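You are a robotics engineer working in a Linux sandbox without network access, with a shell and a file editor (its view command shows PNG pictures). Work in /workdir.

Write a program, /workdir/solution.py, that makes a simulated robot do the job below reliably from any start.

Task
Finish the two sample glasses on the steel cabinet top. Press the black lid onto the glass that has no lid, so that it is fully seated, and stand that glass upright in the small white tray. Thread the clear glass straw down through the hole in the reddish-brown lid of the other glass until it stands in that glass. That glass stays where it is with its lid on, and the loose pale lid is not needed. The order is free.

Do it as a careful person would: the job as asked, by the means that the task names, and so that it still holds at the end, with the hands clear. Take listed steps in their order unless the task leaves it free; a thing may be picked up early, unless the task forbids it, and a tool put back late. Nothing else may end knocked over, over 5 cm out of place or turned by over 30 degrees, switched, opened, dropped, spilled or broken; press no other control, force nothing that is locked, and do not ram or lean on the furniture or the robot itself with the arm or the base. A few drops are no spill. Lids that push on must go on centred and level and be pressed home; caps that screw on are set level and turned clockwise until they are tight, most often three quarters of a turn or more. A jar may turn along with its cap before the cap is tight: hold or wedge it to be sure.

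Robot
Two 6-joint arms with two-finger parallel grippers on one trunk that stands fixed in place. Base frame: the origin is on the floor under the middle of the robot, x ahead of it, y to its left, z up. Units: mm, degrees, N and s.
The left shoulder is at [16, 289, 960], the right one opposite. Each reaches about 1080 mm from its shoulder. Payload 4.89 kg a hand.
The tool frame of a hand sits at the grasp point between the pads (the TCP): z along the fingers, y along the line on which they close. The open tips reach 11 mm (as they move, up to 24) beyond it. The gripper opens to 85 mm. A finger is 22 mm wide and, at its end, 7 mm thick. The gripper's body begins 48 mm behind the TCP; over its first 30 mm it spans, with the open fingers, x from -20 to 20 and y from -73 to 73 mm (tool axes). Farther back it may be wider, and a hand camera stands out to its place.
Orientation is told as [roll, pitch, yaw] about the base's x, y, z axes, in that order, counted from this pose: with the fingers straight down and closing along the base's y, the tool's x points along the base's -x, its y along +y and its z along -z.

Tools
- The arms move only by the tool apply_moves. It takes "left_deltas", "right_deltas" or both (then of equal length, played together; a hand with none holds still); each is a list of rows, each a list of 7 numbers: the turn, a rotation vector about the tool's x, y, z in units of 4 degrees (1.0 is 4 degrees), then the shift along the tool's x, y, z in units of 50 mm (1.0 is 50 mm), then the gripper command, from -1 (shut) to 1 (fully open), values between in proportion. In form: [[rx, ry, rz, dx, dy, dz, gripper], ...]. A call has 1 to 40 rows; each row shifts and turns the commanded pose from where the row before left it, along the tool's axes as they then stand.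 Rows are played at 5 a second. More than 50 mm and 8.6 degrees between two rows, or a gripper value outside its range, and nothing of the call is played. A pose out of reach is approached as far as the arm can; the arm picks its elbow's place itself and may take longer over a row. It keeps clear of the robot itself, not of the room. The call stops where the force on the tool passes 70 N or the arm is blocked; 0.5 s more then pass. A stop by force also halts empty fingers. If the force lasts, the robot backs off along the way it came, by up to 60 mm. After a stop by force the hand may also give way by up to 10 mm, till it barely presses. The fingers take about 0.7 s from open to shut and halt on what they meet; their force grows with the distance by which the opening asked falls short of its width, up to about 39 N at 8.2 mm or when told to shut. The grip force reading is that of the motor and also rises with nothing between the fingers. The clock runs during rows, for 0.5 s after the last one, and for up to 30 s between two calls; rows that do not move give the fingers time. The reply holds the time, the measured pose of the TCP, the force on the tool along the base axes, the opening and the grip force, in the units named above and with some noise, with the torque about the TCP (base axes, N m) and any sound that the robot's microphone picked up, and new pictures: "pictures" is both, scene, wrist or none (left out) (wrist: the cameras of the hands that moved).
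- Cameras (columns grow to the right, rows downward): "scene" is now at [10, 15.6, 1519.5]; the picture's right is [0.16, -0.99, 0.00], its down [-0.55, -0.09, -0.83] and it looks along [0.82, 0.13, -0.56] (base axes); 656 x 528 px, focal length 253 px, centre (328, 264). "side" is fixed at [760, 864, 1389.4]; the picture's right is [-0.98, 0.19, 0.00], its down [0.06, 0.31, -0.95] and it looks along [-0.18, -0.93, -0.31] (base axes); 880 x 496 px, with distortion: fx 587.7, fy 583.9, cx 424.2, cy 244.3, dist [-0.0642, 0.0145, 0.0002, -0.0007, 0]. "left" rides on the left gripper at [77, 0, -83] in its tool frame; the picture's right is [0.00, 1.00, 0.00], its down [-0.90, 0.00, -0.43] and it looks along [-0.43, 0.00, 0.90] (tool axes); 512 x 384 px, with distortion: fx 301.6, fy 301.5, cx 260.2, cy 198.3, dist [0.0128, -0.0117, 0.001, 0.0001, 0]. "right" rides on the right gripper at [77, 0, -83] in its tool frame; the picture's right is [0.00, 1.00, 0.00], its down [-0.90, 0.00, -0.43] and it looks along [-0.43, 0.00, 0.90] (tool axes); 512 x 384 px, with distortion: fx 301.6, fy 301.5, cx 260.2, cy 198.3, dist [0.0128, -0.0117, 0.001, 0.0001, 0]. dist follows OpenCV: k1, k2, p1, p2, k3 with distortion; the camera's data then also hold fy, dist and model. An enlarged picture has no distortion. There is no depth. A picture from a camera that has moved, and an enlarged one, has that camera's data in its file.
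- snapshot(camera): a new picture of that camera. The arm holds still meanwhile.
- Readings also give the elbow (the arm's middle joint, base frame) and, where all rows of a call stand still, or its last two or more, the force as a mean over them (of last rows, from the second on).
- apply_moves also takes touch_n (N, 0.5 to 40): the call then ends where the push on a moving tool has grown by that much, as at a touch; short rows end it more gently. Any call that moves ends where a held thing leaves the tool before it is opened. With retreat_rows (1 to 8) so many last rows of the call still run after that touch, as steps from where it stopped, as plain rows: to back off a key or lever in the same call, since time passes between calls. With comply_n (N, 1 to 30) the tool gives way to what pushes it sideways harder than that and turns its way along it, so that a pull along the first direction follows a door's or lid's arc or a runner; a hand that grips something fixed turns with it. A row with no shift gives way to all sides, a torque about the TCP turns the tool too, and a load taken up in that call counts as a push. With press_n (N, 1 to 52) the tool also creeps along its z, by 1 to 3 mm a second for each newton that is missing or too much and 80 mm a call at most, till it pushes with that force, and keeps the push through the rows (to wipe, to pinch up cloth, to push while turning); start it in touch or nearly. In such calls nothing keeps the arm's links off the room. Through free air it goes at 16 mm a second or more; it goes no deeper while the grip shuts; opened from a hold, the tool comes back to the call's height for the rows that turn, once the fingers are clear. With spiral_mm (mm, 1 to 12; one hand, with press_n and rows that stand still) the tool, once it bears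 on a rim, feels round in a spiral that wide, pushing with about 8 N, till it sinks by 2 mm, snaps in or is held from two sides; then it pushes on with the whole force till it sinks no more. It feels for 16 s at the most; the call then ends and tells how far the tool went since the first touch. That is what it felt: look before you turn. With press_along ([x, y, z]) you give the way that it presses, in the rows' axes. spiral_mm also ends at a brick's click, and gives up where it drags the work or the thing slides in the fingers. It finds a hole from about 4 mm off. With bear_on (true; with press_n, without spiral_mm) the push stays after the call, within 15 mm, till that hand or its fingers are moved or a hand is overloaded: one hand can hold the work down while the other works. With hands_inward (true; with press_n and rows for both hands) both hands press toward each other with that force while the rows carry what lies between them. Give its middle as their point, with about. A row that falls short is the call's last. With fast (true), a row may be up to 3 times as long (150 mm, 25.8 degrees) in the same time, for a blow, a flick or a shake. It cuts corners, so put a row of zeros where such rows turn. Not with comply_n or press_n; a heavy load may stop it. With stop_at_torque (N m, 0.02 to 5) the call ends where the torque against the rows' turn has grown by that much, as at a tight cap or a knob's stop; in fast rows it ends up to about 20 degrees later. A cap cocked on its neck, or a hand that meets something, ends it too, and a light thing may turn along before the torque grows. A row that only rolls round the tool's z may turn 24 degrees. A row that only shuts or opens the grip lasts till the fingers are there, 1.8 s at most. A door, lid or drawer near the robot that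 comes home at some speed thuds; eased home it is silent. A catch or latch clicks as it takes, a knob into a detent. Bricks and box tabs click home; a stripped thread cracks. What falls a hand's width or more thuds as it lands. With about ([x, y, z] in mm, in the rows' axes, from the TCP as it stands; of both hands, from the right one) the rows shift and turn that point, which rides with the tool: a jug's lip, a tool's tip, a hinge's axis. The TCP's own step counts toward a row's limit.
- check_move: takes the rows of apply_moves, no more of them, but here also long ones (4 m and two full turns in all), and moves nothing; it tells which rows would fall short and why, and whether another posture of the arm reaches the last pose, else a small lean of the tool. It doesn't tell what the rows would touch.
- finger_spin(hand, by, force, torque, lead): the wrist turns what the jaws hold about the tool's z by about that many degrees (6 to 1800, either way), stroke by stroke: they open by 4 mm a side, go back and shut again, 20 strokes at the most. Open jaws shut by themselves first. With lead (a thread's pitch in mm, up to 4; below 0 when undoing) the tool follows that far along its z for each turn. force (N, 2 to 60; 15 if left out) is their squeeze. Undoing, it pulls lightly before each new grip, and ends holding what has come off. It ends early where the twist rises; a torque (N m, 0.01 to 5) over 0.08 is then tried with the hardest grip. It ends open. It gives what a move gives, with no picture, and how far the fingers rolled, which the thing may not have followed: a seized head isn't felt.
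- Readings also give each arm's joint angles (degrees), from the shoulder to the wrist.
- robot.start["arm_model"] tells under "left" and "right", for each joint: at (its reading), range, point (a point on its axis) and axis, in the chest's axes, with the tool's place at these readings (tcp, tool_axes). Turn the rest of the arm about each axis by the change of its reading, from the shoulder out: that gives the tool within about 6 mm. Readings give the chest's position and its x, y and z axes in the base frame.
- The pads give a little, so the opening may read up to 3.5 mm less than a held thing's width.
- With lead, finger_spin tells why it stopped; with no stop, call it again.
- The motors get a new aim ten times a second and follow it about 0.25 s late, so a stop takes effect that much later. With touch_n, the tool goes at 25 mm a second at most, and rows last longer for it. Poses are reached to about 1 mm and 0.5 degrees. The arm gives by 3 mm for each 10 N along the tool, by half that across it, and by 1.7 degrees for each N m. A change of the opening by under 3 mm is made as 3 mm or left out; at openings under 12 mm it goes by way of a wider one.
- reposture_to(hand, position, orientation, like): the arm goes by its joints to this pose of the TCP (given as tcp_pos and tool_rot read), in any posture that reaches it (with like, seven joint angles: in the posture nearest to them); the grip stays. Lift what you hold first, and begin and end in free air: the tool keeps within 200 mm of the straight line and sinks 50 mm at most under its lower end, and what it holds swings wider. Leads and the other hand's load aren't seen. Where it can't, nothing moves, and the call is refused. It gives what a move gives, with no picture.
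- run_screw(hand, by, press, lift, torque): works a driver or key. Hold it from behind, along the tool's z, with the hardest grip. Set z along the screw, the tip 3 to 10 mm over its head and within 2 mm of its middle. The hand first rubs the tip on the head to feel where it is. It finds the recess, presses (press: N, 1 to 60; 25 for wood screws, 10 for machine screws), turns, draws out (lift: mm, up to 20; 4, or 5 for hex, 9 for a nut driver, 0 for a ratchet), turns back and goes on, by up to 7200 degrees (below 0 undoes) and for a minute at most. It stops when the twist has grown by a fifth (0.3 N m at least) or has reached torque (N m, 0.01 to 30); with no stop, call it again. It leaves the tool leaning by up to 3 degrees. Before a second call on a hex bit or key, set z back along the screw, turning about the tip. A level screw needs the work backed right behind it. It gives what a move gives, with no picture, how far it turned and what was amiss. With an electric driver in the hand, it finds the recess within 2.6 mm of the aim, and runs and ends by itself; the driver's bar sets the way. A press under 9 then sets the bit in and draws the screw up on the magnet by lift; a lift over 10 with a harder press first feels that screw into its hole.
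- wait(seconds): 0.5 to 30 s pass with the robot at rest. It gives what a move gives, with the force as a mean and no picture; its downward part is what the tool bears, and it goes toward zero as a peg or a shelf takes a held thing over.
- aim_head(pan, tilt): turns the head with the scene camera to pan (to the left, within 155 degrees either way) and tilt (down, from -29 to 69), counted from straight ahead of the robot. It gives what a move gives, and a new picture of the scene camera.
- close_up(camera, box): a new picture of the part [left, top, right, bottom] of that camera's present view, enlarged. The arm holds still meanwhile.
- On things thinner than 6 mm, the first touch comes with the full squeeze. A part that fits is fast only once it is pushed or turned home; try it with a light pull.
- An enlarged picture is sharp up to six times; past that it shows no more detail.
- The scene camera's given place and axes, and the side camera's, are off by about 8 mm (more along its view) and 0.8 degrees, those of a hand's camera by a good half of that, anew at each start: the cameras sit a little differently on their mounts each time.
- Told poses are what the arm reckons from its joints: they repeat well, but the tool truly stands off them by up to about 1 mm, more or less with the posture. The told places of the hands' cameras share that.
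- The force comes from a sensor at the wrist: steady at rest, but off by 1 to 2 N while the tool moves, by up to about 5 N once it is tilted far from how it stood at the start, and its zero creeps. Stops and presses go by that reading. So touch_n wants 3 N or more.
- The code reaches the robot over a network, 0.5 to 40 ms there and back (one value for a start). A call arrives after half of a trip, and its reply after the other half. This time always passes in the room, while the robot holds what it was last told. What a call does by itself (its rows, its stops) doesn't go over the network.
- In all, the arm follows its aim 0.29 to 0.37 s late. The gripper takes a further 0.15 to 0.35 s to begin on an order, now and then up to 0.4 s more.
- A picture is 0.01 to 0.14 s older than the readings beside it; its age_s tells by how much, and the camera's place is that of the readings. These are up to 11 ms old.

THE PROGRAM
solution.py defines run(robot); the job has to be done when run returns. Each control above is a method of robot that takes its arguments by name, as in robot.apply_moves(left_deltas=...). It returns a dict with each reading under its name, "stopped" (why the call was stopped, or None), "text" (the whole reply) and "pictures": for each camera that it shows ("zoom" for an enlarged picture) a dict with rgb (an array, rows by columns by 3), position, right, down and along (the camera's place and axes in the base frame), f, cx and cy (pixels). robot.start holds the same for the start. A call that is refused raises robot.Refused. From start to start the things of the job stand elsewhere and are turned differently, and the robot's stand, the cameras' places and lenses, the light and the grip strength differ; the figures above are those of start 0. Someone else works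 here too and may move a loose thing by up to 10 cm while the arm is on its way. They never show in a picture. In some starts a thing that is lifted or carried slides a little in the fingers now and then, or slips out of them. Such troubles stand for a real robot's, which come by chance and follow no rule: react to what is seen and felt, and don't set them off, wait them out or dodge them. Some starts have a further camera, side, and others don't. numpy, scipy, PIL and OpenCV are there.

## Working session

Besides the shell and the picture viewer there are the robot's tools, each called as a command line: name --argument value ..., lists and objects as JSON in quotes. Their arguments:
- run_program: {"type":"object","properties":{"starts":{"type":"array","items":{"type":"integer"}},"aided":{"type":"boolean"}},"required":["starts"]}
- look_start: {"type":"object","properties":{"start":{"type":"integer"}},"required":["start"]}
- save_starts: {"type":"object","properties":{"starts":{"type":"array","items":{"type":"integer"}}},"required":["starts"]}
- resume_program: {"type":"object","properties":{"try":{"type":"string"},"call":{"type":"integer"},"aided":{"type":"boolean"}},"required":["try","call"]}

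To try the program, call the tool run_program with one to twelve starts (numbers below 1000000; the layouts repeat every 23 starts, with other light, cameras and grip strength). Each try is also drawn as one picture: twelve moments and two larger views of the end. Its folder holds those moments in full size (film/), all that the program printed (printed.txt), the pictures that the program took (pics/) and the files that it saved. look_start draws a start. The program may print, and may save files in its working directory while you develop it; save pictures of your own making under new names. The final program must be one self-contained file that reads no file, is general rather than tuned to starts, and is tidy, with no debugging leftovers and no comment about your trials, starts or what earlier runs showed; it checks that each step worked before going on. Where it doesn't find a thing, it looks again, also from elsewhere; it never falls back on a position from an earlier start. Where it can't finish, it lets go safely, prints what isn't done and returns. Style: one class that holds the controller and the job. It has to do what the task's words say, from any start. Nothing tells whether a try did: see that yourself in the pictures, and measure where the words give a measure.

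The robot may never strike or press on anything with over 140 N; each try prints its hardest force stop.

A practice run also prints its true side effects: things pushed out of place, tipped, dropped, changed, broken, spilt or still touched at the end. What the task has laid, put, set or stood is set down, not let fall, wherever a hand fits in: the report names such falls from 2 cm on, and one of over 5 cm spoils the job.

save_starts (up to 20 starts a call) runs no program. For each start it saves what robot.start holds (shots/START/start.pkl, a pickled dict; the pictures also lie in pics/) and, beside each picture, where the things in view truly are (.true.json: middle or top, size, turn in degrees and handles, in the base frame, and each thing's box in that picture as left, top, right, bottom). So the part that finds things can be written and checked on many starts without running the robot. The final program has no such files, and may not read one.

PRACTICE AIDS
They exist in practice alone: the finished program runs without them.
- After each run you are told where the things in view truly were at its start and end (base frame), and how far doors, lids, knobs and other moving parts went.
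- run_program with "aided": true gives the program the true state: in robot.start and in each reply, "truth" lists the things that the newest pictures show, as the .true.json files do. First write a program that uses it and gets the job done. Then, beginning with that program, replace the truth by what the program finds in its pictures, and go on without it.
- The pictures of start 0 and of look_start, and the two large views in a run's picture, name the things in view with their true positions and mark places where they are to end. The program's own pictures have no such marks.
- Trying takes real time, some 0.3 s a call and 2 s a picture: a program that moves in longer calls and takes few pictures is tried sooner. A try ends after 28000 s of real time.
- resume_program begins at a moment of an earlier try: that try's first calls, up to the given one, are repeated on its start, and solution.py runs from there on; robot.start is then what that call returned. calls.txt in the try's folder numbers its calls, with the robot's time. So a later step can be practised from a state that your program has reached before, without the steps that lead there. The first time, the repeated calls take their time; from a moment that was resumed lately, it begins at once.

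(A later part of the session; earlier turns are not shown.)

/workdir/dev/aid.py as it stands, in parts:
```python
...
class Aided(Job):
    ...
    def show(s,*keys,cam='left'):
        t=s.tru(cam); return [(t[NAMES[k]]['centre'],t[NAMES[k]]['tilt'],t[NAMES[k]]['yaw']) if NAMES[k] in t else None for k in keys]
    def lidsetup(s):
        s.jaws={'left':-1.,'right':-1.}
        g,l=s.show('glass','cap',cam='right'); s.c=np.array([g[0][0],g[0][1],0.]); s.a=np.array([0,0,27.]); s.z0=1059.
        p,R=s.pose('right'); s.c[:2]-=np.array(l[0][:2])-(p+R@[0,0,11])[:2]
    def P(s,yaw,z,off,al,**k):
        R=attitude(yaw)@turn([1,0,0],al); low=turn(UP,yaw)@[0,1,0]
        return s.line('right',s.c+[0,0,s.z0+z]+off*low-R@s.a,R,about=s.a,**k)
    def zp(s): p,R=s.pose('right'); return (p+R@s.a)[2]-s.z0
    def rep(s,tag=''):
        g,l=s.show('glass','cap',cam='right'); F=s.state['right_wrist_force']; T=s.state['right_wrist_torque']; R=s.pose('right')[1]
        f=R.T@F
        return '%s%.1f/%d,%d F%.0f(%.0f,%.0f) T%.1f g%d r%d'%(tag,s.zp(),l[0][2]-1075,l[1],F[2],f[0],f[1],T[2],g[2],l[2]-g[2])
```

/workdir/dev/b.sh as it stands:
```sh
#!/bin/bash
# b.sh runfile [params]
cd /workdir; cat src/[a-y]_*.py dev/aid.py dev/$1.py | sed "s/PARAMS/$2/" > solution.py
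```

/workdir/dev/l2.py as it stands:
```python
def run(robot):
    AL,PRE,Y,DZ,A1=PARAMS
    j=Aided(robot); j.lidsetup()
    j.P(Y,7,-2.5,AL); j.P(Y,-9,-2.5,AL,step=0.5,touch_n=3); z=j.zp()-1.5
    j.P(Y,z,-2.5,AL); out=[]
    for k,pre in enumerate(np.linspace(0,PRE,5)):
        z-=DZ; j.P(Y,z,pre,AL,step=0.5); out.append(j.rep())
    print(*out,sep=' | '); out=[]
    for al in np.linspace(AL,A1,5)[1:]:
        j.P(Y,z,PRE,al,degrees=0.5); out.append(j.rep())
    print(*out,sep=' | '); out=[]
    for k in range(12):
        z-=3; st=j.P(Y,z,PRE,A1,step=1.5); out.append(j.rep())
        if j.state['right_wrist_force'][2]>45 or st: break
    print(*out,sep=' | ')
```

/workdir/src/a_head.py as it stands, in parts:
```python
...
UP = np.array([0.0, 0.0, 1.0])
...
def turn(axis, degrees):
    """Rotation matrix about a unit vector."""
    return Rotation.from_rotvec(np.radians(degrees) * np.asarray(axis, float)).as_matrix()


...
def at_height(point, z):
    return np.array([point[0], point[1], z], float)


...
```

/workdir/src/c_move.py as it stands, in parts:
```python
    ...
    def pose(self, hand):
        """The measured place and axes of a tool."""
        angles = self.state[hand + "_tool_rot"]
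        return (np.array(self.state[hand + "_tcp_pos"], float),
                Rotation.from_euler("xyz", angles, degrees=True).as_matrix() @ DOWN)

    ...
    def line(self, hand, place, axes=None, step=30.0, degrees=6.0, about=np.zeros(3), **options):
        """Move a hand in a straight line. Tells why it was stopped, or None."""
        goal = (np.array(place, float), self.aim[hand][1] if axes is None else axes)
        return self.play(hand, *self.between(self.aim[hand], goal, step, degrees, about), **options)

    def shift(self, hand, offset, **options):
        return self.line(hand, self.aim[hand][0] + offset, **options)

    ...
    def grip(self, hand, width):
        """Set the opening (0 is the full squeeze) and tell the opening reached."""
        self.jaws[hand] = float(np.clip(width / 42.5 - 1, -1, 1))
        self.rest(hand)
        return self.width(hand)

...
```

```bash
cd /workdir; for d in $(grep -l "fast=True" runs/0[0-8]*/solution.py runs/09[01]*/solution.py | xargs -n1 dirname); do echo == $d; tail -12 $d/solution.py | cut -c1-220; tail -c 900 $d/printed.txt; done | head -120
```

```text
== runs/064_start8
        return p,F,c
    b.cmd['left']=(np.array([447,128,1200.]),R)
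    mv(0,0.3,1092,30); mv(0,0.3,1085.5,1)
    q(b.grip,'left',1); mv(0,0,1140,20); q(b.grip,'left',-1)
    mv(0,0,1119,10)
    for z in (1112,1104,1096,1090,1084): mv(0,0,z,2)
    b.zoom('scene',[447,127,1070],60)
    mv(0,0,1125,10)
    for ov in (20,35):
        r=b.call('apply_moves',left_deltas=[[0,0,0,0,0,(10+ov)/50,-1],[0,0,0,0,0,0,-1],[0,0,0,0,0,-(10+ov)/50,-1]],fast=True); b.sync('left')
        print(r['left_tcp_pos'],b.extra(r),list(b.t1(*N).values()))
        mv(0,0,1125,10)
-0.1, 0.0, 0.0] [-0.1 -0.1 -1.1] [ 30. -10.] 0.0 [([448.0, 127.0, 985.0], 0, 84.0), ([449.0, 128.0, 1073.0], 7, -45.0)]
[447.0, 127.1, 1124.5] [] [([448.0, 127.0, 985.0], 0, 84.0), ([449.0, 128.0, 1073.0], 7, -45.0)]
(0, 0, 1125) [   0.5   -0.7 1124.9] [-0.1, 0.0, 0.0] [ 0.  -0.7 -1.3] [-0. 80.] 0.0 [([448.0, 127.0, 985.0], 0, 84.0), ([449.0, 128.0, 1074.0], 6, -45.0)]
[449.7, 128.0, 1115.0] ['stops so far: 1, the hardest at 78 N', 'stopped in row 3 (left hand): the force on the tool passed its limit at 78 N (the readings are from after the stop); the commanded pose is now the measured one'] [([448.0, 126.0, 985.0], 0, 84.0), ([449.0, 127.0, 1073.0], 7, -45.0)]
(0, 0, 1125) [  -0.6    0.  1123.2] [-0.1, -0.2, 0.1] [-0.3 -0.6 -1. ] [50. 80.] 0.0 stops so far: 1, the hardest at 78 N stops so far: 1, the hardest at 78 N [([448.0, 127.0, 985.0], 0, 84.0), ([449.0, 128.0, 1074.0], 6, -45.0)]
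== runs/065_start8
        with contextlib.redirect_stdout(io.StringIO()): return f(*a,**k)
    def mv(x,y,z,step=3,pr=True,R=R,**k):
        r0=q(b.line,'left',G+[x,y,z],R,step=step,**k); r=q(b.still,'left',2)
        p,Rm=b.pose('left'); F=np.array(r['left_wrist_force']); T=np.array(r['left_wrist_torque'])
        c=np.array([-T[1],T[0]])/max(F[2],1)*1000
        if pr: print((x,y,z),p-G,r['left_tool_rot'],F,c.round(0),r['left_grip_width'],*[e[:150] for e in b.extra(r0)],*b.extra(r),list(b.t1(*N).values()))
        return p,F,c
    b.cmd['left']=(np.array([447,128,1200.]),R)
    mv(0,0.7,1092,30); mv(0,0.7,1084,1); mv(0,0.7,1186,30)
    r=b.call('apply_moves',left_deltas=[[0,0,0,0,0,120/50,-1],[0,0,0,0,0,0,-1]],fast=True); b.sync('left')
    print(r['left_tcp_pos'],r['left_wrist_force'],b.extra(r),list(b.t1(*N).values()))
    b.zoom('scene',[447,127,1070],60)
(0, 0.7, 1092) [  -0.1   -0.1 1091.6] [0.0, 0.0, 0.1] [-0.2 -0.7 -0.5] [10. 90.] 74.7 [([448.0, 127.0, 985.0], 0, 84.0), ([447.0, 128.0, 1081.0], 0, -45.0)]
(0, 0.7, 1084) [   0.3   -0.2 1085.9] [-0.1, 0.0, 0.0] [-0.5 -0.3  3.8] [-8. 24.] 74.7 [([448.0, 127.0, 985.0], 0, 84.0), ([447.0, 128.0, 1075.0], 0, -45.0)]
(0, 0.7, 1186) [   0.     0.2 1185.6] [0.0, 0.0, 0.1] [-0.3 -0.5 -1. ] [40. 30.] 74.7 [([448.0, 127.0, 985.0], 0, 84.0), ([447.0, 128.0, 1175.0], 0, -45.0)]
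[448.5, 127.4, 1075.8] [0.4, 0.0, 21.5] [] [([448.0, 127.0, 985.0], 0, 84.0), ([448.0, 128.0, 1075.0], 1, -45.0)]
zoom scene [247.78 198.42 317.87 254.83] (528, 656, 3) 2721.2 759.1 620.1 0.6
== runs/067_start8
        Rk=rpy([th,0,0])@Rot.from_euler('z',-yaw,degrees=True).as_matrix()
        return G+[x,y,1058.9+z]-Rk@a,Rk
    def mv(*p,step=0.7,turn=2,pr=True):
        r0=q(b.line,'left',*P(*p),step=step,turn=turn,about=a)
        if pr: return show(p,r0)
    b.cmd['left']=(np.array([600,50,1079.]),R)
    mv(0,0.3,-4,0)
    for y in (0.3,0.7,0.0):
        mv(0,y,3,0); mv(0,y,-2,0); mv(0,y,80,0,step=30)
        r=b.call('apply_moves',left_deltas=[[0,0,0,0,0,93/50,-1],[0,0,0,0,0,0,-1]],fast=True)
        b.cmd['left']=P(0,y,-13,0)
        if show('fast',r)<-4: break
(0, 0.3, -4, 0) [-0.2 -0.3 -3.6] [0.2, 0.0, 0.1] [0.6 0.4 1.5] [-0.03  0.07  0.  ] 0.0 (0, 148.0) (0, 148.0)
(0, 0.3, 3, 0) [ 0.1 -0.2  2.9] [0.1, -0.1, 0.1] [-0.1 -0.5 -1.9] [0.05 0.02 0.02] 0.0 (0, 148.0) (0, 148.0)
(0, 0.3, -2, 0) [-0.2 -0.4  0. ] [0.1, -0.1, 0.1] [-0.1 -0.9  2.9] [ 0.07 -0.03  0.  ] 0.0 (0, 148.0) (0, 148.0)
(0, 0.3, 80, 0) [ 0.1 -0.2 80. ] [0.2, 0.0, 0.1] [-0.2 -0.4 -1.2] [ 0.04 -0.04  0.01] 0.0 (0, 148.0) (0, 148.0)
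fast [-0.1 -0.4 -5.8] [0.0, -0.3, 0.2] [-2.1  1.1 14. ] [0.09 0.07 0.16] 0.0 (0, 148.0) (11, 146.0)
```

```bash
cd /workdir; grep -l -i "snap" runs/*/printed.txt; grep -l "bear_on\|hands_inward" runs/*/solution.py
```

```text
runs/021_start8/printed.txt
runs/072_start8/printed.txt
```

```bash
cd /workdir && cat > dev/l3.py <<'E'
def run(robot):
    AL,PRE,Y=PARAMS
    j=Aided(robot); j.lidsetup()
    j.P(Y,7,-2,AL); j.P(Y,-9,-2,AL,step=0.5,touch_n=3); z=j.zp()-2
    j.P(Y,z,-2,AL); j.P(Y,z,PRE,AL,step=0.5); out=[j.rep()]
    j.P(Y,z-2,PRE,0.5,degrees=0.5); out.append(j.rep())
    for z in (-10,-16,-22,-26):
        j.P(Y,z,PRE,0.5,step=2); out.append(j.rep())
    print(*out,sep=' | ')
    for v in (8,16,25,40):
        z=j.zp()-8; j.P(Y,z,PRE,0.5,step=2)
        st=j.P(Y,z-40,PRE,0.5,step=v); print(v,str(st)[25:90],j.rep())
        if j.show('cap',cam='right')[0][0][2]<1070: break
E
dev/b.sh l3 "2,1,-45"
```

```text
(no output)
```

resume_program --try "runs/094_start8" --call 29 --aided true

```text
start 8: the program ran to its end; ended at 79 s after 32 calls; force stops 3, the hardest at 106 N; side effects: glass is still touched; black lid is still touched; picture: runs/097_start8/film.png
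truly, at the start (base frame, mm): drinking glass middle [447.0, 127.0, 985.0], turned 84.0 degrees; white weighing tray top [595.0, 222.0, 913.0], turned 132.0 degrees; glass straw middle [682.0, -226.0, 915.0], turned -3.0 degrees; dark-lidded drinking glass middle [600.0, 50.0, 985.0], turned 148.0 degrees; dark bamboo lid middle [600.0, 50.0, 1058.0], turned 148.0 degrees; black plastic lid middle [460.0, -35.0, 927.0], turned -45.0 degrees
truly, at the end (base frame, mm): drinking glass middle [463.0, 122.0, 985.0], turned 131.0 degrees; white weighing tray top [595.0, 222.0, 913.0], turned 132.0 degrees; glass straw middle [682.0, -226.0, 915.0], turned -3.0 degrees; dark-lidded drinking glass middle [600.0, 50.0, 985.0], turned 148.0 degrees; black plastic lid middle [464.0, 123.0, 1074.0], turned 166.0 degrees; dark bamboo lid middle [600.0, 50.0, 1058.0], turned 148.0 degrees; weighing tray middle [595.0, 222.0, 917.0], turned 132.0 degrees; top supply cabinet drawer middle [618.0, 89.0, 779.0], slid to 0.0 (shut 0.0, open 475.0); second supply cabinet drawer middle [618.0, 89.0, 635.0], slid to 0.0 (shut 0.0, open 475.0)
truly, parts that move: top supply cabinet drawer slides from 0 (shut) to 475 (open) mm: 0 at the start, 0 to 0 on the way, 0 at the end; second supply cabinet drawer slides from 0 (shut) to 475 (open) mm: 0 at the start, 0 to 0 on the way, 0 at the end
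0.4/0,2 F5(-1,-2) T0.0 g130 r35 | 0.6/0,1 F7(-1,-2) T0.0 g130 r35 | 0.3/0,1 F23(-1,-2) T0.1 g130 r35 | -3.0/0,3 F28(-2,-3) T-0.0 g130 r35 | -8.9/0,3 F28(-2,-3) T0.1 g130 r35 | -13.0/0,3 F28(-1,-3) T0.0 g130 r35
8  -34.3/-2,7 F57(-0,-10) T-0.1 g130 r35
16 and): the force on the tool passed its limit at 88 N (the reading -33.2/-1,6 F6(-1,-2) T0.0 g130 r35
25 and): the force on the tool passed its limit at 101 N (the readin -33.2/-1,5 F7(-1,-1) T0.0 g131 r34
40 and): the force on the tool passed its limit at 106 N (the readin -33.0/-1,5 F7(-2,-1) T0.0 g131 r35
```

```bash
cd /workdir; for d in runs/021_start8 runs/072_start8; do echo == $d; sed -n '/^def run/,$p' $d/solution.py | tail -16| cut -c1-220; cut -c1-200 $d/printed.txt | tail -22; done; echo; cat runs/089_start8/printed.txt
```

```text
== runs/021_start8
    N=('dark bamboo lid','dark-lidded drinking glass')
    def t():
        r=b.call('snapshot',camera='left')
        return [(t['name'][:7],t.get('centre'),t.get('tilt')) for t in r.get('truth',[]) if t['name'] in N]
    print(t())
    b.grip('right',1); b.still('left',3); print(t())
    b.zoom('side',G+[0,0,1060],40)
    b.grip('left',1); b.still('left',10); print(t())
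    b.zoom('side',G+[0,0,1060],40)
    b.line('left',G+[0,0,1110],R); b.grip('left',-0.3)
    b.line('left',G+[0,0,1096],R)
    for dz in list(range(0,-20,-1)):
        with contextlib.redirect_stdout(io.StringIO()):
            r0=b.line('left',G+[0,0,1096+dz],R,step=1); r=b.still('left',3)
        print(dz,r['left_tcp_pos'],r['left_wrist_force'],b.extra(r0),b.extra(r),t())
    b.save()
left grip -0.3 30.3 0.0 [-0.4, -0.6, -1.5]
left path [ 600.1   49.6 1096.5] err [ 0.1 -0.4  0.5] 0.22 F [-0.1, 0.1, 0.2] [-0.03, -0.02, -0.01] w 30.3 stop  t 36.8
0 [600.0, 49.7, 1096.4] [-0.1, 0.1, 0.3] [] [] [('dark-li', [601.0, 55.0, 985.0], 0), ('dark ba', [601.0, 55.0, 1063.0], 0)]
-1 [599.8, 49.5, 1095.3] [0.4, 0.3, -0.1] [] [] [('dark-li', [601.0, 55.0, 985.0], 0), ('dark ba', [601.0, 55.0, 1063.0], 0)]
-2 [600.2, 49.5, 1094.3] [0.3, 0.2, 0.2] [] [] [('dark-li', [601.0, 55.0, 985.0], 0), ('dark ba', [601.0, 55.0, 1063.0], 0)]
-3 [600.1, 49.5, 1093.9] [0.4, 0.0, 2.1] [] [] [('dark-li', [601.0, 55.0, 985.0], 0), ('dark ba', [601.0, 55.0, 1063.0], 0)]
-4 [599.8, 49.5, 1093.4] [0.4, 0.0, 3.7] [] [] [('dark-li', [601.0, 55.0, 985.0], 0), ('dark ba', [601.0, 55.0, 1063.0], 0)]
-5 [599.8, 49.6, 1092.7] [0.4, 0.3, 3.9] [] [] [('dark-li', [601.0, 55.0, 985.0], 0), ('dark ba', [601.0, 55.0, 1062.0], 0)]
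-6 [599.9, 49.6, 1092.1] [0.6, 0.0, 4.2] [] [] [('dark-li', [601.0, 55.0, 985.0], 0), ('dark ba', [601.0, 55.0, 1061.0], 0)]
-7 [599.9, 49.6, 1090.4] [0.6, 0.1, 3.8] [] [] [('dark-li', [601.0, 55.0, 985.0], 0), ('dark ba', [601.0, 55.0, 1060.0], 0)]
-8 [599.9, 49.6, 1089.9] [0.9, 0.0, 4.1] [] [] [('dark-li', [601.0, 55.0, 985.0], 0), ('dark ba', [601.0, 55.0, 1059.0], 0)]
-9 [599.8, 49.6, 1089.8] [0.9, 0.0, 7.4] [] [] [('dark-li', [601.0, 55.0, 985.0], 0), ('dark ba', [601.0, 55.0, 1059.0], 0)]
-10 [599.8, 49.5, 1089.8] [0.6, 0.1, 9.4] [] [] [('dark-li', [601.0, 55.0, 985.0], 0), ('dark ba', [601.0, 55.0, 1059.0], 0)]
-11 [599.8, 49.5, 1089.8] [0.4, 0.1, 9.2] [] [] [('dark-li', [601.0, 55.0, 985.0], 0), ('dark ba', [601.0, 55.0, 1059.0], 0)]
-12 [599.7, 49.6, 1089.8] [0.3, 0.1, 11.4] [] [] [('dark-li', [601.0, 55.0, 985.0], 0), ('dark ba', [601.0, 55.0, 1059.0], 0)]
-13 [599.7, 49.6, 1089.7] [0.4, 0.4, 13.3] [] [] [('dark-li', [601.0, 55.0, 985.0], 0), ('dark ba', [601.0, 55.0, 1059.0], 0)]
-14 [599.7, 49.6, 1089.6] [0.3, 0.4, 15.5] [] [] [('dark-li', [601.0, 55.0, 985.0], 0), ('dark ba', [601.0, 55.0, 1059.0], 0)]
-15 [599.7, 49.6, 1089.6] [0.0, 0.6, 17.4] [] [] [('dark-li', [601.0, 55.0, 985.0], 0), ('dark ba', [601.0, 55.0, 1059.0], 0)]
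-16 [599.9, 50.0, 1090.1] [-0.4, 2.4, 20.4] [] [] [('dark-li', [601.0, 54.0, 985.0], 0), ('dark ba', [601.0, 53.0, 1059.0], 0)]
-17 [599.9, 49.7, 1088.7] [0.0, 0.4, 20.2] ['heard: snap'] [] [('dark-li', [601.0, 54.0, 985.0], 0), ('dark ba', [601.0, 54.0, 1058.0], 0)]
-18 [599.9, 49.7, 1088.7] [0.0, 0.3, 20.0] [] [] [('dark-li', [601.0, 54.0, 985.0], 0), ('dark ba', [601.0, 54.0, 1058.0], 0)]
-19 [599.9, 49.7, 1088.7] [0.0, 0.5, 22.4] [] [] [('dark-li', [601.0, 54.0, 985.0], 0), ('dark ba', [601.0, 54.0, 1058.0], 0)]
== runs/072_start8
def run(robot):
    b=C(robot); b.g={'left':-1,'right':-1}
    G=np.array([447.5,127.7,0.]); R=rpy([0,0,0])
    N=('black plastic lid','drinking glass')
    def q(f,*a,**k):
        with contextlib.redirect_stdout(io.StringIO()): return f(*a,**k)
    def mv(x,y,z,step=3,pr=True,R=R,**k):
        r0=q(b.line,'left',G+[x,y,z],R,step=step,**k); r=q(b.still,'left',2)
        p,Rm=b.pose('left'); F=np.array(r['left_wrist_force']); T=np.array(r['left_wrist_torque'])
        c=np.array([-T[1],T[0]])/max(F[2],1)*1000
        if pr: print((x,y,z),p-G,r['left_tool_rot'],F,c.round(0),r['left_grip_width'],*[e[:150] for e in b.extra(r0)],*b.extra(r),list(b.t1(*N).values()))
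        return p,F,c
    Rk=rpy([0,0,-43]); b.cmd['left']=(G+[0,0,1074],rpy([0,0,-45]))
    for z in (1072,1069,1066,1063,1060,1057,1054,1050,1046,1042):
        mv(-0.8,-1.5,z,1,R=Rk,turn=1)
    b.zoom('scene',[447,127,1070],60)
(-0.8, -1.5, 1072) [  -1.3   -3.4 1076.4] [-0.3, -0.2, -43.0] [-1.5 -6.1  6.1] [-0. -5.] 74.4 [([446.0, 124.0, 985.0], 1, 65.0), ([446.0, 125.0, 1073.0], 0, -93.0)]
(-0.8, -1.5, 1069) [  -1.2   -3.5 1076. ] [-0.3, -0.3, -43.1] [-3.9 -6.5 12.9] [-0. -5.] 74.4 [([446.0, 124.0, 985.0], 1, 65.0), ([446.0, 125.0, 1072.0], 0, -93.0)]
(-0.8, -1.5, 1066) [  -1.2   -3.9 1075.4] [-0.2, -0.3, -43.2] [-2.9 -6.4 17. ] [2. 2.] 74.4 [([446.0, 124.0, 985.0], 0, 65.0), ([446.0, 124.0, 1071.0], 0, -93.0)]
(-0.8, -1.5, 1063) [  -1.2   -4.5 1074.4] [-0.2, -0.3, -43.2] [-5.9 -5.8 23.2] [-1.  1.] 74.4 [([446.0, 124.0, 985.0], 0, 65.0), ([446.0, 124.0, 1071.0], 0, -93.0)]
(-0.8, -1.5, 1060) [  -1.2   -4.4 1072.8] [-0.2, -0.5, -43.2] [-6.  -7.5 25.5] [-2. -1.] 74.4 [([446.0, 124.0, 985.0], 0, 65.0), ([446.0, 124.0, 1070.0], 0, -93.0)]
(-0.8, -1.5, 1057) [  -1.1   -4.4 1070.7] [-0.5, -0.4, -43.2] [-5.3 -8.2 27. ] [-11.  -3.] 74.4 [([446.0, 124.0, 985.0], 0, 65.0), ([446.0, 124.0, 1069.0], 0, -94.0)]
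(-0.8, -1.5, 1054) [  -1.2   -4.4 1069. ] [-0.9, -0.4, -43.2] [-5.3 -7.8 31.5] [-16.  -7.] 74.4 [([446.0, 124.0, 985.0], 0, 65.0), ([446.0, 124.0, 1068.0], 0, -94.0)]
(-0.8, -1.5, 1050) [  -1.2   -4.4 1066.9] [-1.3, -0.5, -43.2] [-5.  -6.4 35.5] [-19. -12.] 74.4 [([446.0, 124.0, 985.0], 0, 65.0), ([446.0, 124.0, 1067.0], 0, -94.0)]
(-0.8, -1.5, 1046) [  -1.2   -4.5 1064.2] [-1.8, -0.5, -43.2] [-4.2 -4.6 37.7] [-24. -20.] 74.7 heard: snap [([446.0, 124.0, 985.0], 0, 65.0), ([446.0, 124.0, 1067.0], 1, -94.0)]
(-0.8, -1.5, 1042) [  -0.9   -4.7 1061.9] [-2.1, -0.7, -43.2] [-5.  -4.8 42. ] [-24. -17.] 74.7 [([446.0, 124.0, 985.0], 0, 65.0), ([446.0, 124.0, 1066.0], 0, -94.0)]
zoom scene [247.81 198.36 317.86 254.74] (528, 656, 3) 2721.2 759.1 620.1 0.5

([448.0, 127.0, 985.0], 0, 84.0) ([446.0, 127.0, 1189.0], 0, -45.0)
touch 1059.0166120635192
(array([ 1.1, -1.4,  2.1]), array([-0.09, -0.2 ,  0.01])) 1058.7191607547807 (([448.0, 127.0, 985.0], 0, 84.0), ([447.0, 127.0, 1075.0], 2, 45.0))
SUCCESS -84
```

```bash
cd /workdir && cat > dev/l4.py <<'E'
def trial(j,ALS,F0,AMP,PRE,W,Y=0):
    j.lidsetup(); AL=ALS[0]
    j.P(Y,7,-2.5,AL); j.P(Y,-9,-2.5,AL,step=0.5,touch_n=3); z=j.zp()-1.5
    j.P(Y,z,-2.5,AL); j.P(Y,z,PRE,AL,step=0.5); out=[j.rep()]
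    for k,al in enumerate(ALS[1:]):
        for y in ((-AMP/2,-AMP) if k%2==0 else (-AMP/2,0)):
            z+=0.8*(j.state['right_wrist_force'][2]+1-F0)/2.2
            j.P(Y+y,z,PRE,al,degrees=W)
        out.append(j.rep())
    print(*out,sep=' | '); out=[]
    y+=4 if y<0 else -4
    j.P(Y+y,z,0,0,degrees=1)
    for k in range(12):
        z-=3; st=j.P(Y+y,z,0,0,step=1.5)
        if j.state['right_wrist_force'][2]>18 or st: break
    out.append(j.rep()); j.P(Y+y,j.zp()-1,0,0)
    j.grip('right',85); j.shift('right',30*UP); j.grip('right',25); out.append(j.rep())
    j.shift('right',-30*UP,step=2,touch_n=4); out.append(j.rep())
    for k in range(12):
        st=j.shift('right',-4*UP,step=2)
        if 'snap' in j.state['text']: out.append('SNAP'+j.rep())
        if j.state['right_wrist_force'][2]>52 or st: break
    out.append(j.rep())
    print(*out,sep=' | ')
def run(robot):
    j=Aided(robot); trial(j,PARAMS)
E
dev/b.sh l4 "(1.5,1.5,1,0.5,0.5),8,40,1.5,1.5"
```

```text
(no output)
```

resume_program --try "runs/094_start8" --call 29 --aided true

```text
start 8: the program ran to its end; ended at 107 s after 39 calls; force stops 0; side effects: glass is still touched; black lid is still touched; picture: runs/098_start8/film.png
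truly, at the start (base frame, mm): drinking glass middle [447.0, 127.0, 985.0], turned 84.0 degrees; white weighing tray top [595.0, 222.0, 913.0], turned 132.0 degrees; glass straw middle [682.0, -226.0, 915.0], turned -3.0 degrees; dark-lidded drinking glass middle [600.0, 50.0, 985.0], turned 148.0 degrees; dark bamboo lid middle [600.0, 50.0, 1058.0], turned 148.0 degrees; black plastic lid middle [460.0, -35.0, 927.0], turned -45.0 degrees
truly, at the end (base frame, mm): drinking glass middle [457.0, 125.0, 985.0], turned 134.0 degrees; white weighing tray top [595.0, 222.0, 913.0], turned 132.0 degrees; glass straw middle [682.0, -226.0, 915.0], turned -3.0 degrees; dark-lidded drinking glass middle [600.0, 50.0, 985.0], turned 148.0 degrees; black plastic lid middle [457.0, 125.0, 1068.0], turned -152.0 degrees; dark bamboo lid middle [600.0, 50.0, 1058.0], turned 148.0 degrees; weighing tray middle [595.0, 222.0, 917.0], turned 132.0 degrees; top supply cabinet drawer middle [618.0, 89.0, 779.0], slid to 0.0 (shut 0.0, open 475.0); second supply cabinet drawer middle [618.0, 89.0, 635.0], slid to 0.0 (shut 0.0, open 475.0)
truly, parts that move: top supply cabinet drawer slides from 0 (shut) to 475 (open) mm: 0 at the start, 0 to 0 on the way, 0 at the end; second supply cabinet drawer slides from 0 (shut) to 475 (open) mm: 0 at the start, 0 to 0 on the way, 0 at the end
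0.9/0,2 F3(-1,-4) T-0.0 g130 r-280 | -0.1/0,1 F6(1,-2) T0.7 g112 r67 | -0.1/0,1 F4(-1,3) T-1.4 g139 r-287 | -1.7/-1,0 F6(-2,-3) T0.9 g117 r-293 | -2.5/-1,0 F5(-3,4) T-1.4 g138 r-287
-3.4/-2,1 F22(-1,5) T0.1 g136 r-286 | 27.2/-2,0 F-0(-0,-0) T0.0 g136 r-286 | 27.2/-2,0 F2(-0,-1) T-0.0 g134 r-286 | 22.8/-7,1 F55(3,-5) T0.2 g134 r-286
```

resume_program --try "runs/094_start18" --call 29 --aided true

```text
start 18: the program ran to its end; ended at 107 s after 35 calls; force stops 0; side effects: glass is still touched; black lid is still touched; picture: runs/099_start18/film.png
truly, at the start (base frame, mm): drinking glass middle [339.0, 8.0, 985.0], turned -115.0 degrees; white weighing tray top [793.0, 247.0, 913.0], turned 84.0 degrees; glass straw middle [559.0, -189.0, 915.0], turned -29.0 degrees; dark-lidded drinking glass middle [747.0, -135.0, 985.0], turned 172.0 degrees; black plastic lid middle [460.0, -35.0, 927.0], turned -45.0 degrees; dark bamboo lid middle [747.0, -135.0, 1058.0], turned 172.0 degrees
truly, at the end (base frame, mm): drinking glass middle [537.0, 123.0, 985.0], turned -70.0 degrees; white weighing tray top [793.0, 247.0, 913.0], turned 84.0 degrees; glass straw middle [559.0, -189.0, 915.0], turned -29.0 degrees; dark-lidded drinking glass middle [747.0, -135.0, 985.0], turned 172.0 degrees; black plastic lid middle [537.0, 123.0, 1071.0], turned -157.0 degrees; top supply cabinet drawer middle [618.0, 89.0, 779.0], slid to 0.0 (shut 0.0, open 475.0); weighing tray middle [793.0, 247.0, 917.0], turned 84.0 degrees; dark bamboo lid middle [747.0, -135.0, 1058.0], turned 172.0 degrees; bamboo lid middle [859.0, -46.0, 919.0], turned -45.0 degrees; second supply cabinet drawer middle [618.0, 89.0, 635.0], slid to 0.0 (shut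 0.0, open 475.0)
truly, parts that move: top supply cabinet drawer slides from 0 (shut) to 475 (open) mm: 0 at the start, 0 to 0 on the way, 0 at the end; second supply cabinet drawer slides from 0 (shut) to 475 (open) mm: 0 at the start, 0 to 0 on the way, 0 at the end
0.9/1,2 F3(3,-5) T-0.1 g-73 r-78 | -0.3/0,2 F4(3,-7) T1.0 g-87 r266 | -0.9/0,1 F6(-1,0) T-1.0 g-61 r-87 | -1.3/0,1 F5(-11,-6) T1.5 g-75 r-94 | 0.1/0,3 F8(-24,6) T-1.0 g-69 r-86
-0.7/-1,3 F23(-24,3) T0.1 g-71 r-86 | 29.0/-1,1 F-0(-0,-0) T0.0 g-70 r-87 | 27.2/-2,1 F0(-1,-0) T0.0 g-70 r-87 | 25.0/-4,1 F3(1,-1) T0.0 g-70 r-87
```

resume_program --try "runs/094_start20" --call 27 --aided true

```text
start 20: the program ran to its end; ended at 104 s after 39 calls; force stops 0; side effects: glass is still touched; black lid is still touched; picture: runs/100_start20/film.png
truly, at the start (base frame, mm): drinking glass middle [718.0, -87.0, 985.0], turned -121.0 degrees; white weighing tray top [800.0, 150.0, 913.0], turned -4.0 degrees; glass straw middle [535.0, -220.0, 915.0], turned 148.0 degrees; dark-lidded drinking glass middle [785.0, -152.0, 985.0], turned -46.0 degrees; black plastic lid middle [424.0, 0.0, 927.0], turned -45.0 degrees
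truly, at the end (base frame, mm): drinking glass middle [596.0, 4.0, 985.0], turned -80.0 degrees; white weighing tray top [800.0, 150.0, 913.0], turned -4.0 degrees; glass straw middle [535.0, -220.0, 915.0], turned 148.0 degrees; dark-lidded drinking glass middle [785.0, -152.0, 985.0], turned -46.0 degrees; black plastic lid middle [596.0, 4.0, 1069.0], turned -149.0 degrees; dark bamboo lid middle [785.0, -152.0, 1058.0], turned -46.0 degrees; bamboo lid middle [845.0, 11.0, 919.0], turned -45.0 degrees; weighing tray middle [800.0, 150.0, 917.0], turned -4.0 degrees; top supply cabinet drawer middle [583.0, 124.0, 779.0], slid to 0.0 (shut 0.0, open 475.0); second supply cabinet drawer middle [583.0, 124.0, 635.0], slid to 0.0 (shut 0.0, open 475.0)
truly, parts that move: top supply cabinet drawer slides from 0 (shut) to 475 (open) mm: 0 at the start, 0 to 0 on the way, 0 at the end; second supply cabinet drawer slides from 0 (shut) to 475 (open) mm: 0 at the start, 0 to 0 on the way, 0 at the end
0.5/1,1 F6(1,-6) T-0.1 g-96 r-54 | 0.2/0,2 F7(-1,-8) T1.2 g-102 r-78 | -0.3/0,1 F4(3,-0) T-0.6 g-77 r-69 | -0.7/0,1 F8(-3,-6) T1.5 g-101 r-76 | -1.3/0,1 F5(2,-0) T-0.8 g-79 r-69
-2.2/-1,0 F20(2,2) T0.2 g-81 r-69 | 27.5/-1,0 F2(0,-1) T-0.0 g-80 r-70 | 27.5/-1,0 F1(1,-1) T-0.0 g-80 r-70 | 22.0/-6,1 F54(4,-2) T0.1 g-80 r-69
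```

```bash
cd /workdir && cat > dev/l4.py <<'E'
def trial(j,ALS,F0,AMP,PRE,W,Y=0):
    j.lidsetup(); AL=ALS[0]
    j.P(Y,7,-2.5,AL); j.P(Y,-9,-2.5,AL,step=0.5,touch_n=3); z=j.zp()-1.5
    j.P(Y,z,-2.5,AL); j.P(Y,z,1,AL,step=0.5); out=[j.rep()]; y=0
    def follow(pre):
        F=np.array(j.state['right_wrist_force']); low=turn(UP,Y+y)@[0,1,0]
        j.c[:2]+=0.2*(F+pre*low)[:2]
        return F
    for k,al in enumerate(ALS[1:]):
        for yn in np.linspace(y,-AMP if k%2==0 else 0,5)[1:]:
            z+=0.6*(follow(PRE)[2]+1-F0)/2.2; y=yn
            j.P(Y+y,z,1,al,degrees=W)
        out.append(j.rep())
    print(*out,sep=' | '); out=[]
    y+=4 if y<0 else -4
    j.P(Y+y,z,1,0,degrees=1)
    for k in range(12):
        follow(0); z-=3; st=j.P(Y+y,z,1,0,step=1.5)
        if j.state['right_wrist_force'][2]>18 or st: break
    out.append(j.rep()); j.P(Y+y,j.zp()-1,1,0); c=j.pose('right')[0]
    j.grip('right',85); j.shift('right',40*UP); j.grip('right',0)
    for d in ([0,0,0],[22,0,0],[-22,0,0],[0,22,0],[0,-22,0],[0,0,0]):
        j.line('right',at_height(c+d,1120))
        j.shift('right',-30*UP,step=2,touch_n=4)
        for k in range(12):
            st=j.shift('right',-min(6,(56-j.state['right_wrist_force'][2])/3)*UP,step=2)
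            if 'snap' in j.state['text']: out.append('SNAP'+j.rep())
            if j.state['right_wrist_force'][2]>50 or st: break
        out.append(j.rep()+str(st or '')[:90]); j.line('right',at_height(c+d,1120),step=10)
    print(*out,sep=' | ')
def run(robot):
    j=Aided(robot); trial(j,PARAMS)
E
dev/b.sh l4 "(1.5,1.5,1,0.5,0.5),8,40,4,1.5"
```

```text
(no output)
```

resume_program --try "runs/094_start18" --call 29 --aided true

```text
start 18: the program ran to its end; ended at 167 s after 89 calls; force stops 0; side effects: glass is still touched; picture: runs/101_start18/film.png
truly, at the start (base frame, mm): drinking glass middle [339.0, 8.0, 985.0], turned -115.0 degrees; white weighing tray top [793.0, 247.0, 913.0], turned 84.0 degrees; glass straw middle [559.0, -189.0, 915.0], turned -29.0 degrees; dark-lidded drinking glass middle [747.0, -135.0, 985.0], turned 172.0 degrees; black plastic lid middle [460.0, -35.0, 927.0], turned -45.0 degrees; dark bamboo lid middle [747.0, -135.0, 1058.0], turned 172.0 degrees
truly, at the end (base frame, mm): drinking glass middle [537.0, 123.0, 985.0], turned -54.0 degrees; white weighing tray top [793.0, 247.0, 913.0], turned 84.0 degrees; glass straw middle [559.0, -189.0, 915.0], turned -29.0 degrees; dark-lidded drinking glass middle [747.0, -135.0, 985.0], turned 172.0 degrees; black plastic lid middle [538.0, 122.0, 1072.0], turned -153.0 degrees; top supply cabinet drawer middle [618.0, 89.0, 779.0], slid to 0.0 (shut 0.0, open 475.0); weighing tray middle [793.0, 247.0, 917.0], turned 84.0 degrees; dark bamboo lid middle [747.0, -135.0, 1058.0], turned 172.0 degrees; bamboo lid middle [859.0, -46.0, 919.0], turned -45.0 degrees; second supply cabinet drawer middle [618.0, 89.0, 635.0], slid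 to 0.0 (shut 0.0, open 475.0)
truly, parts that move: top supply cabinet drawer slides from 0 (shut) to 475 (open) mm: 0 at the start, 0 to 0 on the way, 0 at the end; second supply cabinet drawer slides from 0 (shut) to 475 (open) mm: 0 at the start, 0 to 0 on the way, 0 at the end
1.3/1,2 F3(0,-4) T-0.0 g-73 r-78 | -0.4/0,2 F7(-1,-5) T1.0 g-79 r258 | -1.3/0,2 F7(-0,3) T-0.9 g-55 r-93 | -2.4/0,2 F8(-4,-7) T1.3 g-75 r-102 | -3.0/0,2 F7(-1,-0) T-0.8 g-53 r-95
-3.6/-1,3 F21(1,-1) T0.1 g-54 r-96 | 26.9/-2,5 F52(-2,0) T-0.0 g-55 r-96 | 23.7/-3,6 F50(-1,-3) T0.1 g-54 r-96 | 28.2/-1,4 F52(1,-1) T0.2 g-54 r-96 | 26.7/-2,6 F52(-1,-0) T0.2 g-54 r-96 | 25.2/-2,7 F53(0,-4) T-0.1 g-54 r-97 | 26.2/-3,8 F52(0,-3) T-0.1 g-54 r-99
```

resume_program --try "runs/094_start20" --call 27 --aided true

```text
start 20: the program ran to its end; ended at 160 s after 89 calls; force stops 0; side effects: glass is still touched; picture: runs/102_start20/film.png
truly, at the start (base frame, mm): drinking glass middle [718.0, -87.0, 985.0], turned -121.0 degrees; white weighing tray top [800.0, 150.0, 913.0], turned -4.0 degrees; glass straw middle [535.0, -220.0, 915.0], turned 148.0 degrees; dark-lidded drinking glass middle [785.0, -152.0, 985.0], turned -46.0 degrees; black plastic lid middle [424.0, 0.0, 927.0], turned -45.0 degrees
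truly, at the end (base frame, mm): drinking glass middle [597.0, 4.0, 985.0], turned -87.0 degrees; white weighing tray top [800.0, 150.0, 913.0], turned -4.0 degrees; glass straw middle [535.0, -220.0, 915.0], turned 148.0 degrees; dark-lidded drinking glass middle [785.0, -152.0, 985.0], turned -46.0 degrees; black plastic lid middle [597.0, 6.0, 1073.0], turned -150.0 degrees; dark bamboo lid middle [785.0, -152.0, 1058.0], turned -46.0 degrees; bamboo lid middle [845.0, 11.0, 919.0], turned -45.0 degrees; weighing tray middle [800.0, 150.0, 917.0], turned -4.0 degrees; top supply cabinet drawer middle [583.0, 124.0, 779.0], slid to 0.0 (shut 0.0, open 475.0); second supply cabinet drawer middle [583.0, 124.0, 635.0], slid to 0.0 (shut 0.0, open 475.0)
truly, parts that move: top supply cabinet drawer slides from 0 (shut) to 475 (open) mm: 0 at the start, 0 to 0 on the way, 0 at the end; second supply cabinet drawer slides from 0 (shut) to 475 (open) mm: 0 at the start, 0 to 0 on the way, 0 at the end
0.6/1,2 F3(1,-3) T-0.0 g-96 r-55 | -1.0/0,2 F8(-0,-6) T1.0 g-106 r-72 | -1.8/0,2 F6(0,1) T-0.9 g-83 r-64 | -2.6/0,2 F6(-3,-7) T1.6 g-104 r-72 | -3.4/0,2 F7(-1,-1) T-0.9 g-84 r-64
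-3.6/-1,2 F24(1,-1) T0.2 g-85 r-65 | 28.0/-1,3 F52(5,-0) T0.1 g-87 r-64 | 28.2/-1,6 F51(1,3) T0.2 g-88 r-63 | 25.6/-3,8 F51(9,-1) T-0.2 g-87 r-63 | 24.0/-3,9 F51(3,1) T-0.1 g-87 r-64 | 29.3/-1,4 F52(2,-8) T0.1 g-87 r-64 | 27.1/-2,7 F52(5,0) T0.0 g-87 r-63
```

```bash
cd /workdir && cat > dev/l5.py <<'E'
def trial(j,A0,A1,F0,AMP,PRE,W,Y=50):
    j.lidsetup(); AL=A0
    j.P(Y,7,-2.5,AL); j.P(Y,-9,-2.5,AL,step=0.5,touch_n=3); z=j.zp()-1.5
    j.P(Y,z,-2.5,AL); j.P(Y,z,1,AL,step=0.5); out=[j.rep()]; y=0
    def follow(pre):
        F=np.array(j.state['right_wrist_force']); low=turn(UP,Y+y)@[0,1,0]
        j.c[:2]+=0.15*(F+pre*low)[:2]
        return F
    n=int(abs(AMP)/7.5)
    for k,(yn,al) in enumerate(zip(np.linspace(0,-AMP,n+1)[1:],np.linspace(A0,A1,n))):
        z+=0.6*(follow(PRE)[2]+1-F0)/2.2; y=yn
        j.P(Y+y,z,1,al,degrees=W)
        if k%2: out.append(j.rep())
    print(*out,sep=' | '); out=[]
    y+=4 if y<0 else -4
    j.P(Y+y,z,1,0,degrees=1)
    for k in range(12):
        follow(0); z-=3; st=j.P(Y+y,z,1,0,step=1.5)
        if j.state['right_wrist_force'][2]>18 or st: break
    out.append(j.rep()); j.P(Y+y,j.zp()-1,1,0); c=j.pose('right')[0]
    if j.show('cap',cam='right')[0][0][2]>1073: return print(*out)
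    j.grip('right',85); j.shift('right',40*UP); j.grip('right',0)
    for d in ([0,0,0],[22,0,0],[-22,0,0],[0,22,0],[0,-22,0],[0,0,0]):
        j.line('right',at_height(c+d,1120))
        j.shift('right',-30*UP,step=2,touch_n=4)
        for k in range(12):
            st=j.shift('right',-min(6,(56-j.state['right_wrist_force'][2])/3)*UP,step=2)
            if 'snap' in j.state['text']: out.append('SNAP'+j.rep())
            if j.state['right_wrist_force'][2]>50 or st: break
        out.append(j.rep()+str(st or '')[:90]); j.line('right',at_height(c+d,1120),step=10)
    print(*out,sep=' | ')
def run(robot):
    j=Aided(robot); trial(j,PARAMS)
E
dev/b.sh l5 "1.2,0.5,5,105,3,0.4"
```

```text
(no output)
```

resume_program --try "runs/094_start18" --call 29 --aided true

```text
start 18: the program ran to its end; ended at 204 s after 92 calls; force stops 0; side effects: glass is still touched; picture: runs/103_start18/film.png
truly, at the start (base frame, mm): drinking glass middle [339.0, 8.0, 985.0], turned -115.0 degrees; white weighing tray top [793.0, 247.0, 913.0], turned 84.0 degrees; glass straw middle [559.0, -189.0, 915.0], turned -29.0 degrees; dark-lidded drinking glass middle [747.0, -135.0, 985.0], turned 172.0 degrees; black plastic lid middle [460.0, -35.0, 927.0], turned -45.0 degrees; dark bamboo lid middle [747.0, -135.0, 1058.0], turned 172.0 degrees
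truly, at the end (base frame, mm): drinking glass middle [537.0, 121.0, 985.0], turned -95.0 degrees; white weighing tray top [793.0, 247.0, 913.0], turned 84.0 degrees; glass straw middle [559.0, -189.0, 915.0], turned -29.0 degrees; dark-lidded drinking glass middle [747.0, -135.0, 985.0], turned 172.0 degrees; black plastic lid middle [537.0, 121.0, 1067.0], turned 165.0 degrees; top supply cabinet drawer middle [618.0, 89.0, 779.0], slid to 0.0 (shut 0.0, open 475.0); weighing tray middle [793.0, 247.0, 917.0], turned 84.0 degrees; dark bamboo lid middle [747.0, -135.0, 1058.0], turned 172.0 degrees; bamboo lid middle [859.0, -46.0, 919.0], turned -45.0 degrees; second supply cabinet drawer middle [618.0, 89.0, 635.0], slid to 0.0 (shut 0.0, open 475.0)
truly, parts that move: top supply cabinet drawer slides from 0 (shut) to 475 (open) mm: 0 at the start, 0 to 0 on the way, 0 at the end; second supply cabinet drawer slides from 0 (shut) to 475 (open) mm: 0 at the start, 0 to 0 on the way, 0 at the end
0.2/0,1 F3(1,-2) T0.0 g-74 r-26 | -0.1/0,1 F2(0,-2) T0.6 g-74 r-40 | 0.1/0,1 F4(-0,-1) T1.1 g-76 r-52 | -0.1/0,1 F4(-1,1) T1.0 g-79 r-64 | -0.8/-1,1 F2(0,-0) T0.9 g-84 r-73 | -1.4/-1,1 F2(-1,-1) T0.6 g-91 r-82 | -1.6/-2,1 F2(2,-2) T1.0 g-97 r270 | -2.2/-2,1 F5(-2,-2) T0.9 g-98 r260
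-3.4/-3,0 F19(0,-3) T0.0 g-96 r260 | 21.1/-7,1 F52(-1,-4) T0.1 g-95 r261 | 20.8/-8,0 F52(-1,-2) T0.1 g-95 r260 | 20.9/-8,0 F52(-2,-4) T0.1 g-95 r260 | 20.8/-8,0 F53(-2,-3) T0.0 g-95 r260 | 20.6/-8,0 F52(0,-2) T0.1 g-95 r260 | 20.7/-8,0 F54(2,-5) T0.1 g-95 r260
```

resume_program --try "runs/094_start20" --call 27 --aided true

```text
start 20: the program ran to its end; ended at 196 s after 93 calls; force stops 0; side effects: glass is still touched; picture: runs/104_start20/film.png
truly, at the start (base frame, mm): drinking glass middle [718.0, -87.0, 985.0], turned -121.0 degrees; white weighing tray top [800.0, 150.0, 913.0], turned -4.0 degrees; glass straw middle [535.0, -220.0, 915.0], turned 148.0 degrees; dark-lidded drinking glass middle [785.0, -152.0, 985.0], turned -46.0 degrees; black plastic lid middle [424.0, 0.0, 927.0], turned -45.0 degrees
truly, at the end (base frame, mm): drinking glass middle [596.0, 3.0, 985.0], turned -121.0 degrees; white weighing tray top [800.0, 150.0, 913.0], turned -4.0 degrees; glass straw middle [535.0, -220.0, 915.0], turned 148.0 degrees; dark-lidded drinking glass middle [785.0, -152.0, 985.0], turned -46.0 degrees; black plastic lid middle [596.0, 3.0, 1067.0], turned 165.0 degrees; dark bamboo lid middle [785.0, -152.0, 1058.0], turned -46.0 degrees; bamboo lid middle [845.0, 11.0, 919.0], turned -45.0 degrees; weighing tray middle [800.0, 150.0, 917.0], turned -4.0 degrees; top supply cabinet drawer middle [583.0, 124.0, 779.0], slid to 0.0 (shut 0.0, open 475.0); second supply cabinet drawer middle [583.0, 124.0, 635.0], slid to 0.0 (shut 0.0, open 475.0)
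truly, parts that move: top supply cabinet drawer slides from 0 (shut) to 475 (open) mm: 0 at the start, 0 to 0 on the way, 0 at the end; second supply cabinet drawer slides from 0 (shut) to 475 (open) mm: 0 at the start, 0 to 0 on the way, 0 at the end
0.3/1,1 F2(0,-1) T-0.0 g-96 r-4 | -0.4/0,1 F4(1,-1) T0.6 g-97 r-17 | -0.4/0,1 F3(3,1) T1.0 g-101 r-27 | -0.5/0,1 F3(2,-1) T1.1 g-102 r-39 | -0.5/0,1 F3(-1,-1) T1.2 g-102 r-50 | -0.8/0,1 F0(2,1) T1.0 g-105 r-62 | -1.2/-1,1 F5(1,-3) T0.7 g-113 r291 | -1.6/-1,1 F4(2,-4) T0.8 g-121 r285
-2.9/-2,1 F19(1,-3) T-0.1 g-120 r286 | 23.5/-5,0 F51(-1,-3) T0.1 g-120 r286 | SNAP20.4/-8,0 F50(1,-3) T0.0 g-121 r287 | 20.3/-8,0 F54(0,-2) T0.0 g-121 r287 | 20.1/-9,0 F53(2,-6) T-0.0 g-121 r287 | 20.2/-8,0 F52(3,-4) T-0.2 g-121 r287 | 20.0/-9,0 F53(1,-2) T0.1 g-121 r287 | 20.1/-9,0 F52(1,-2) T0.1 g-121 r286
```

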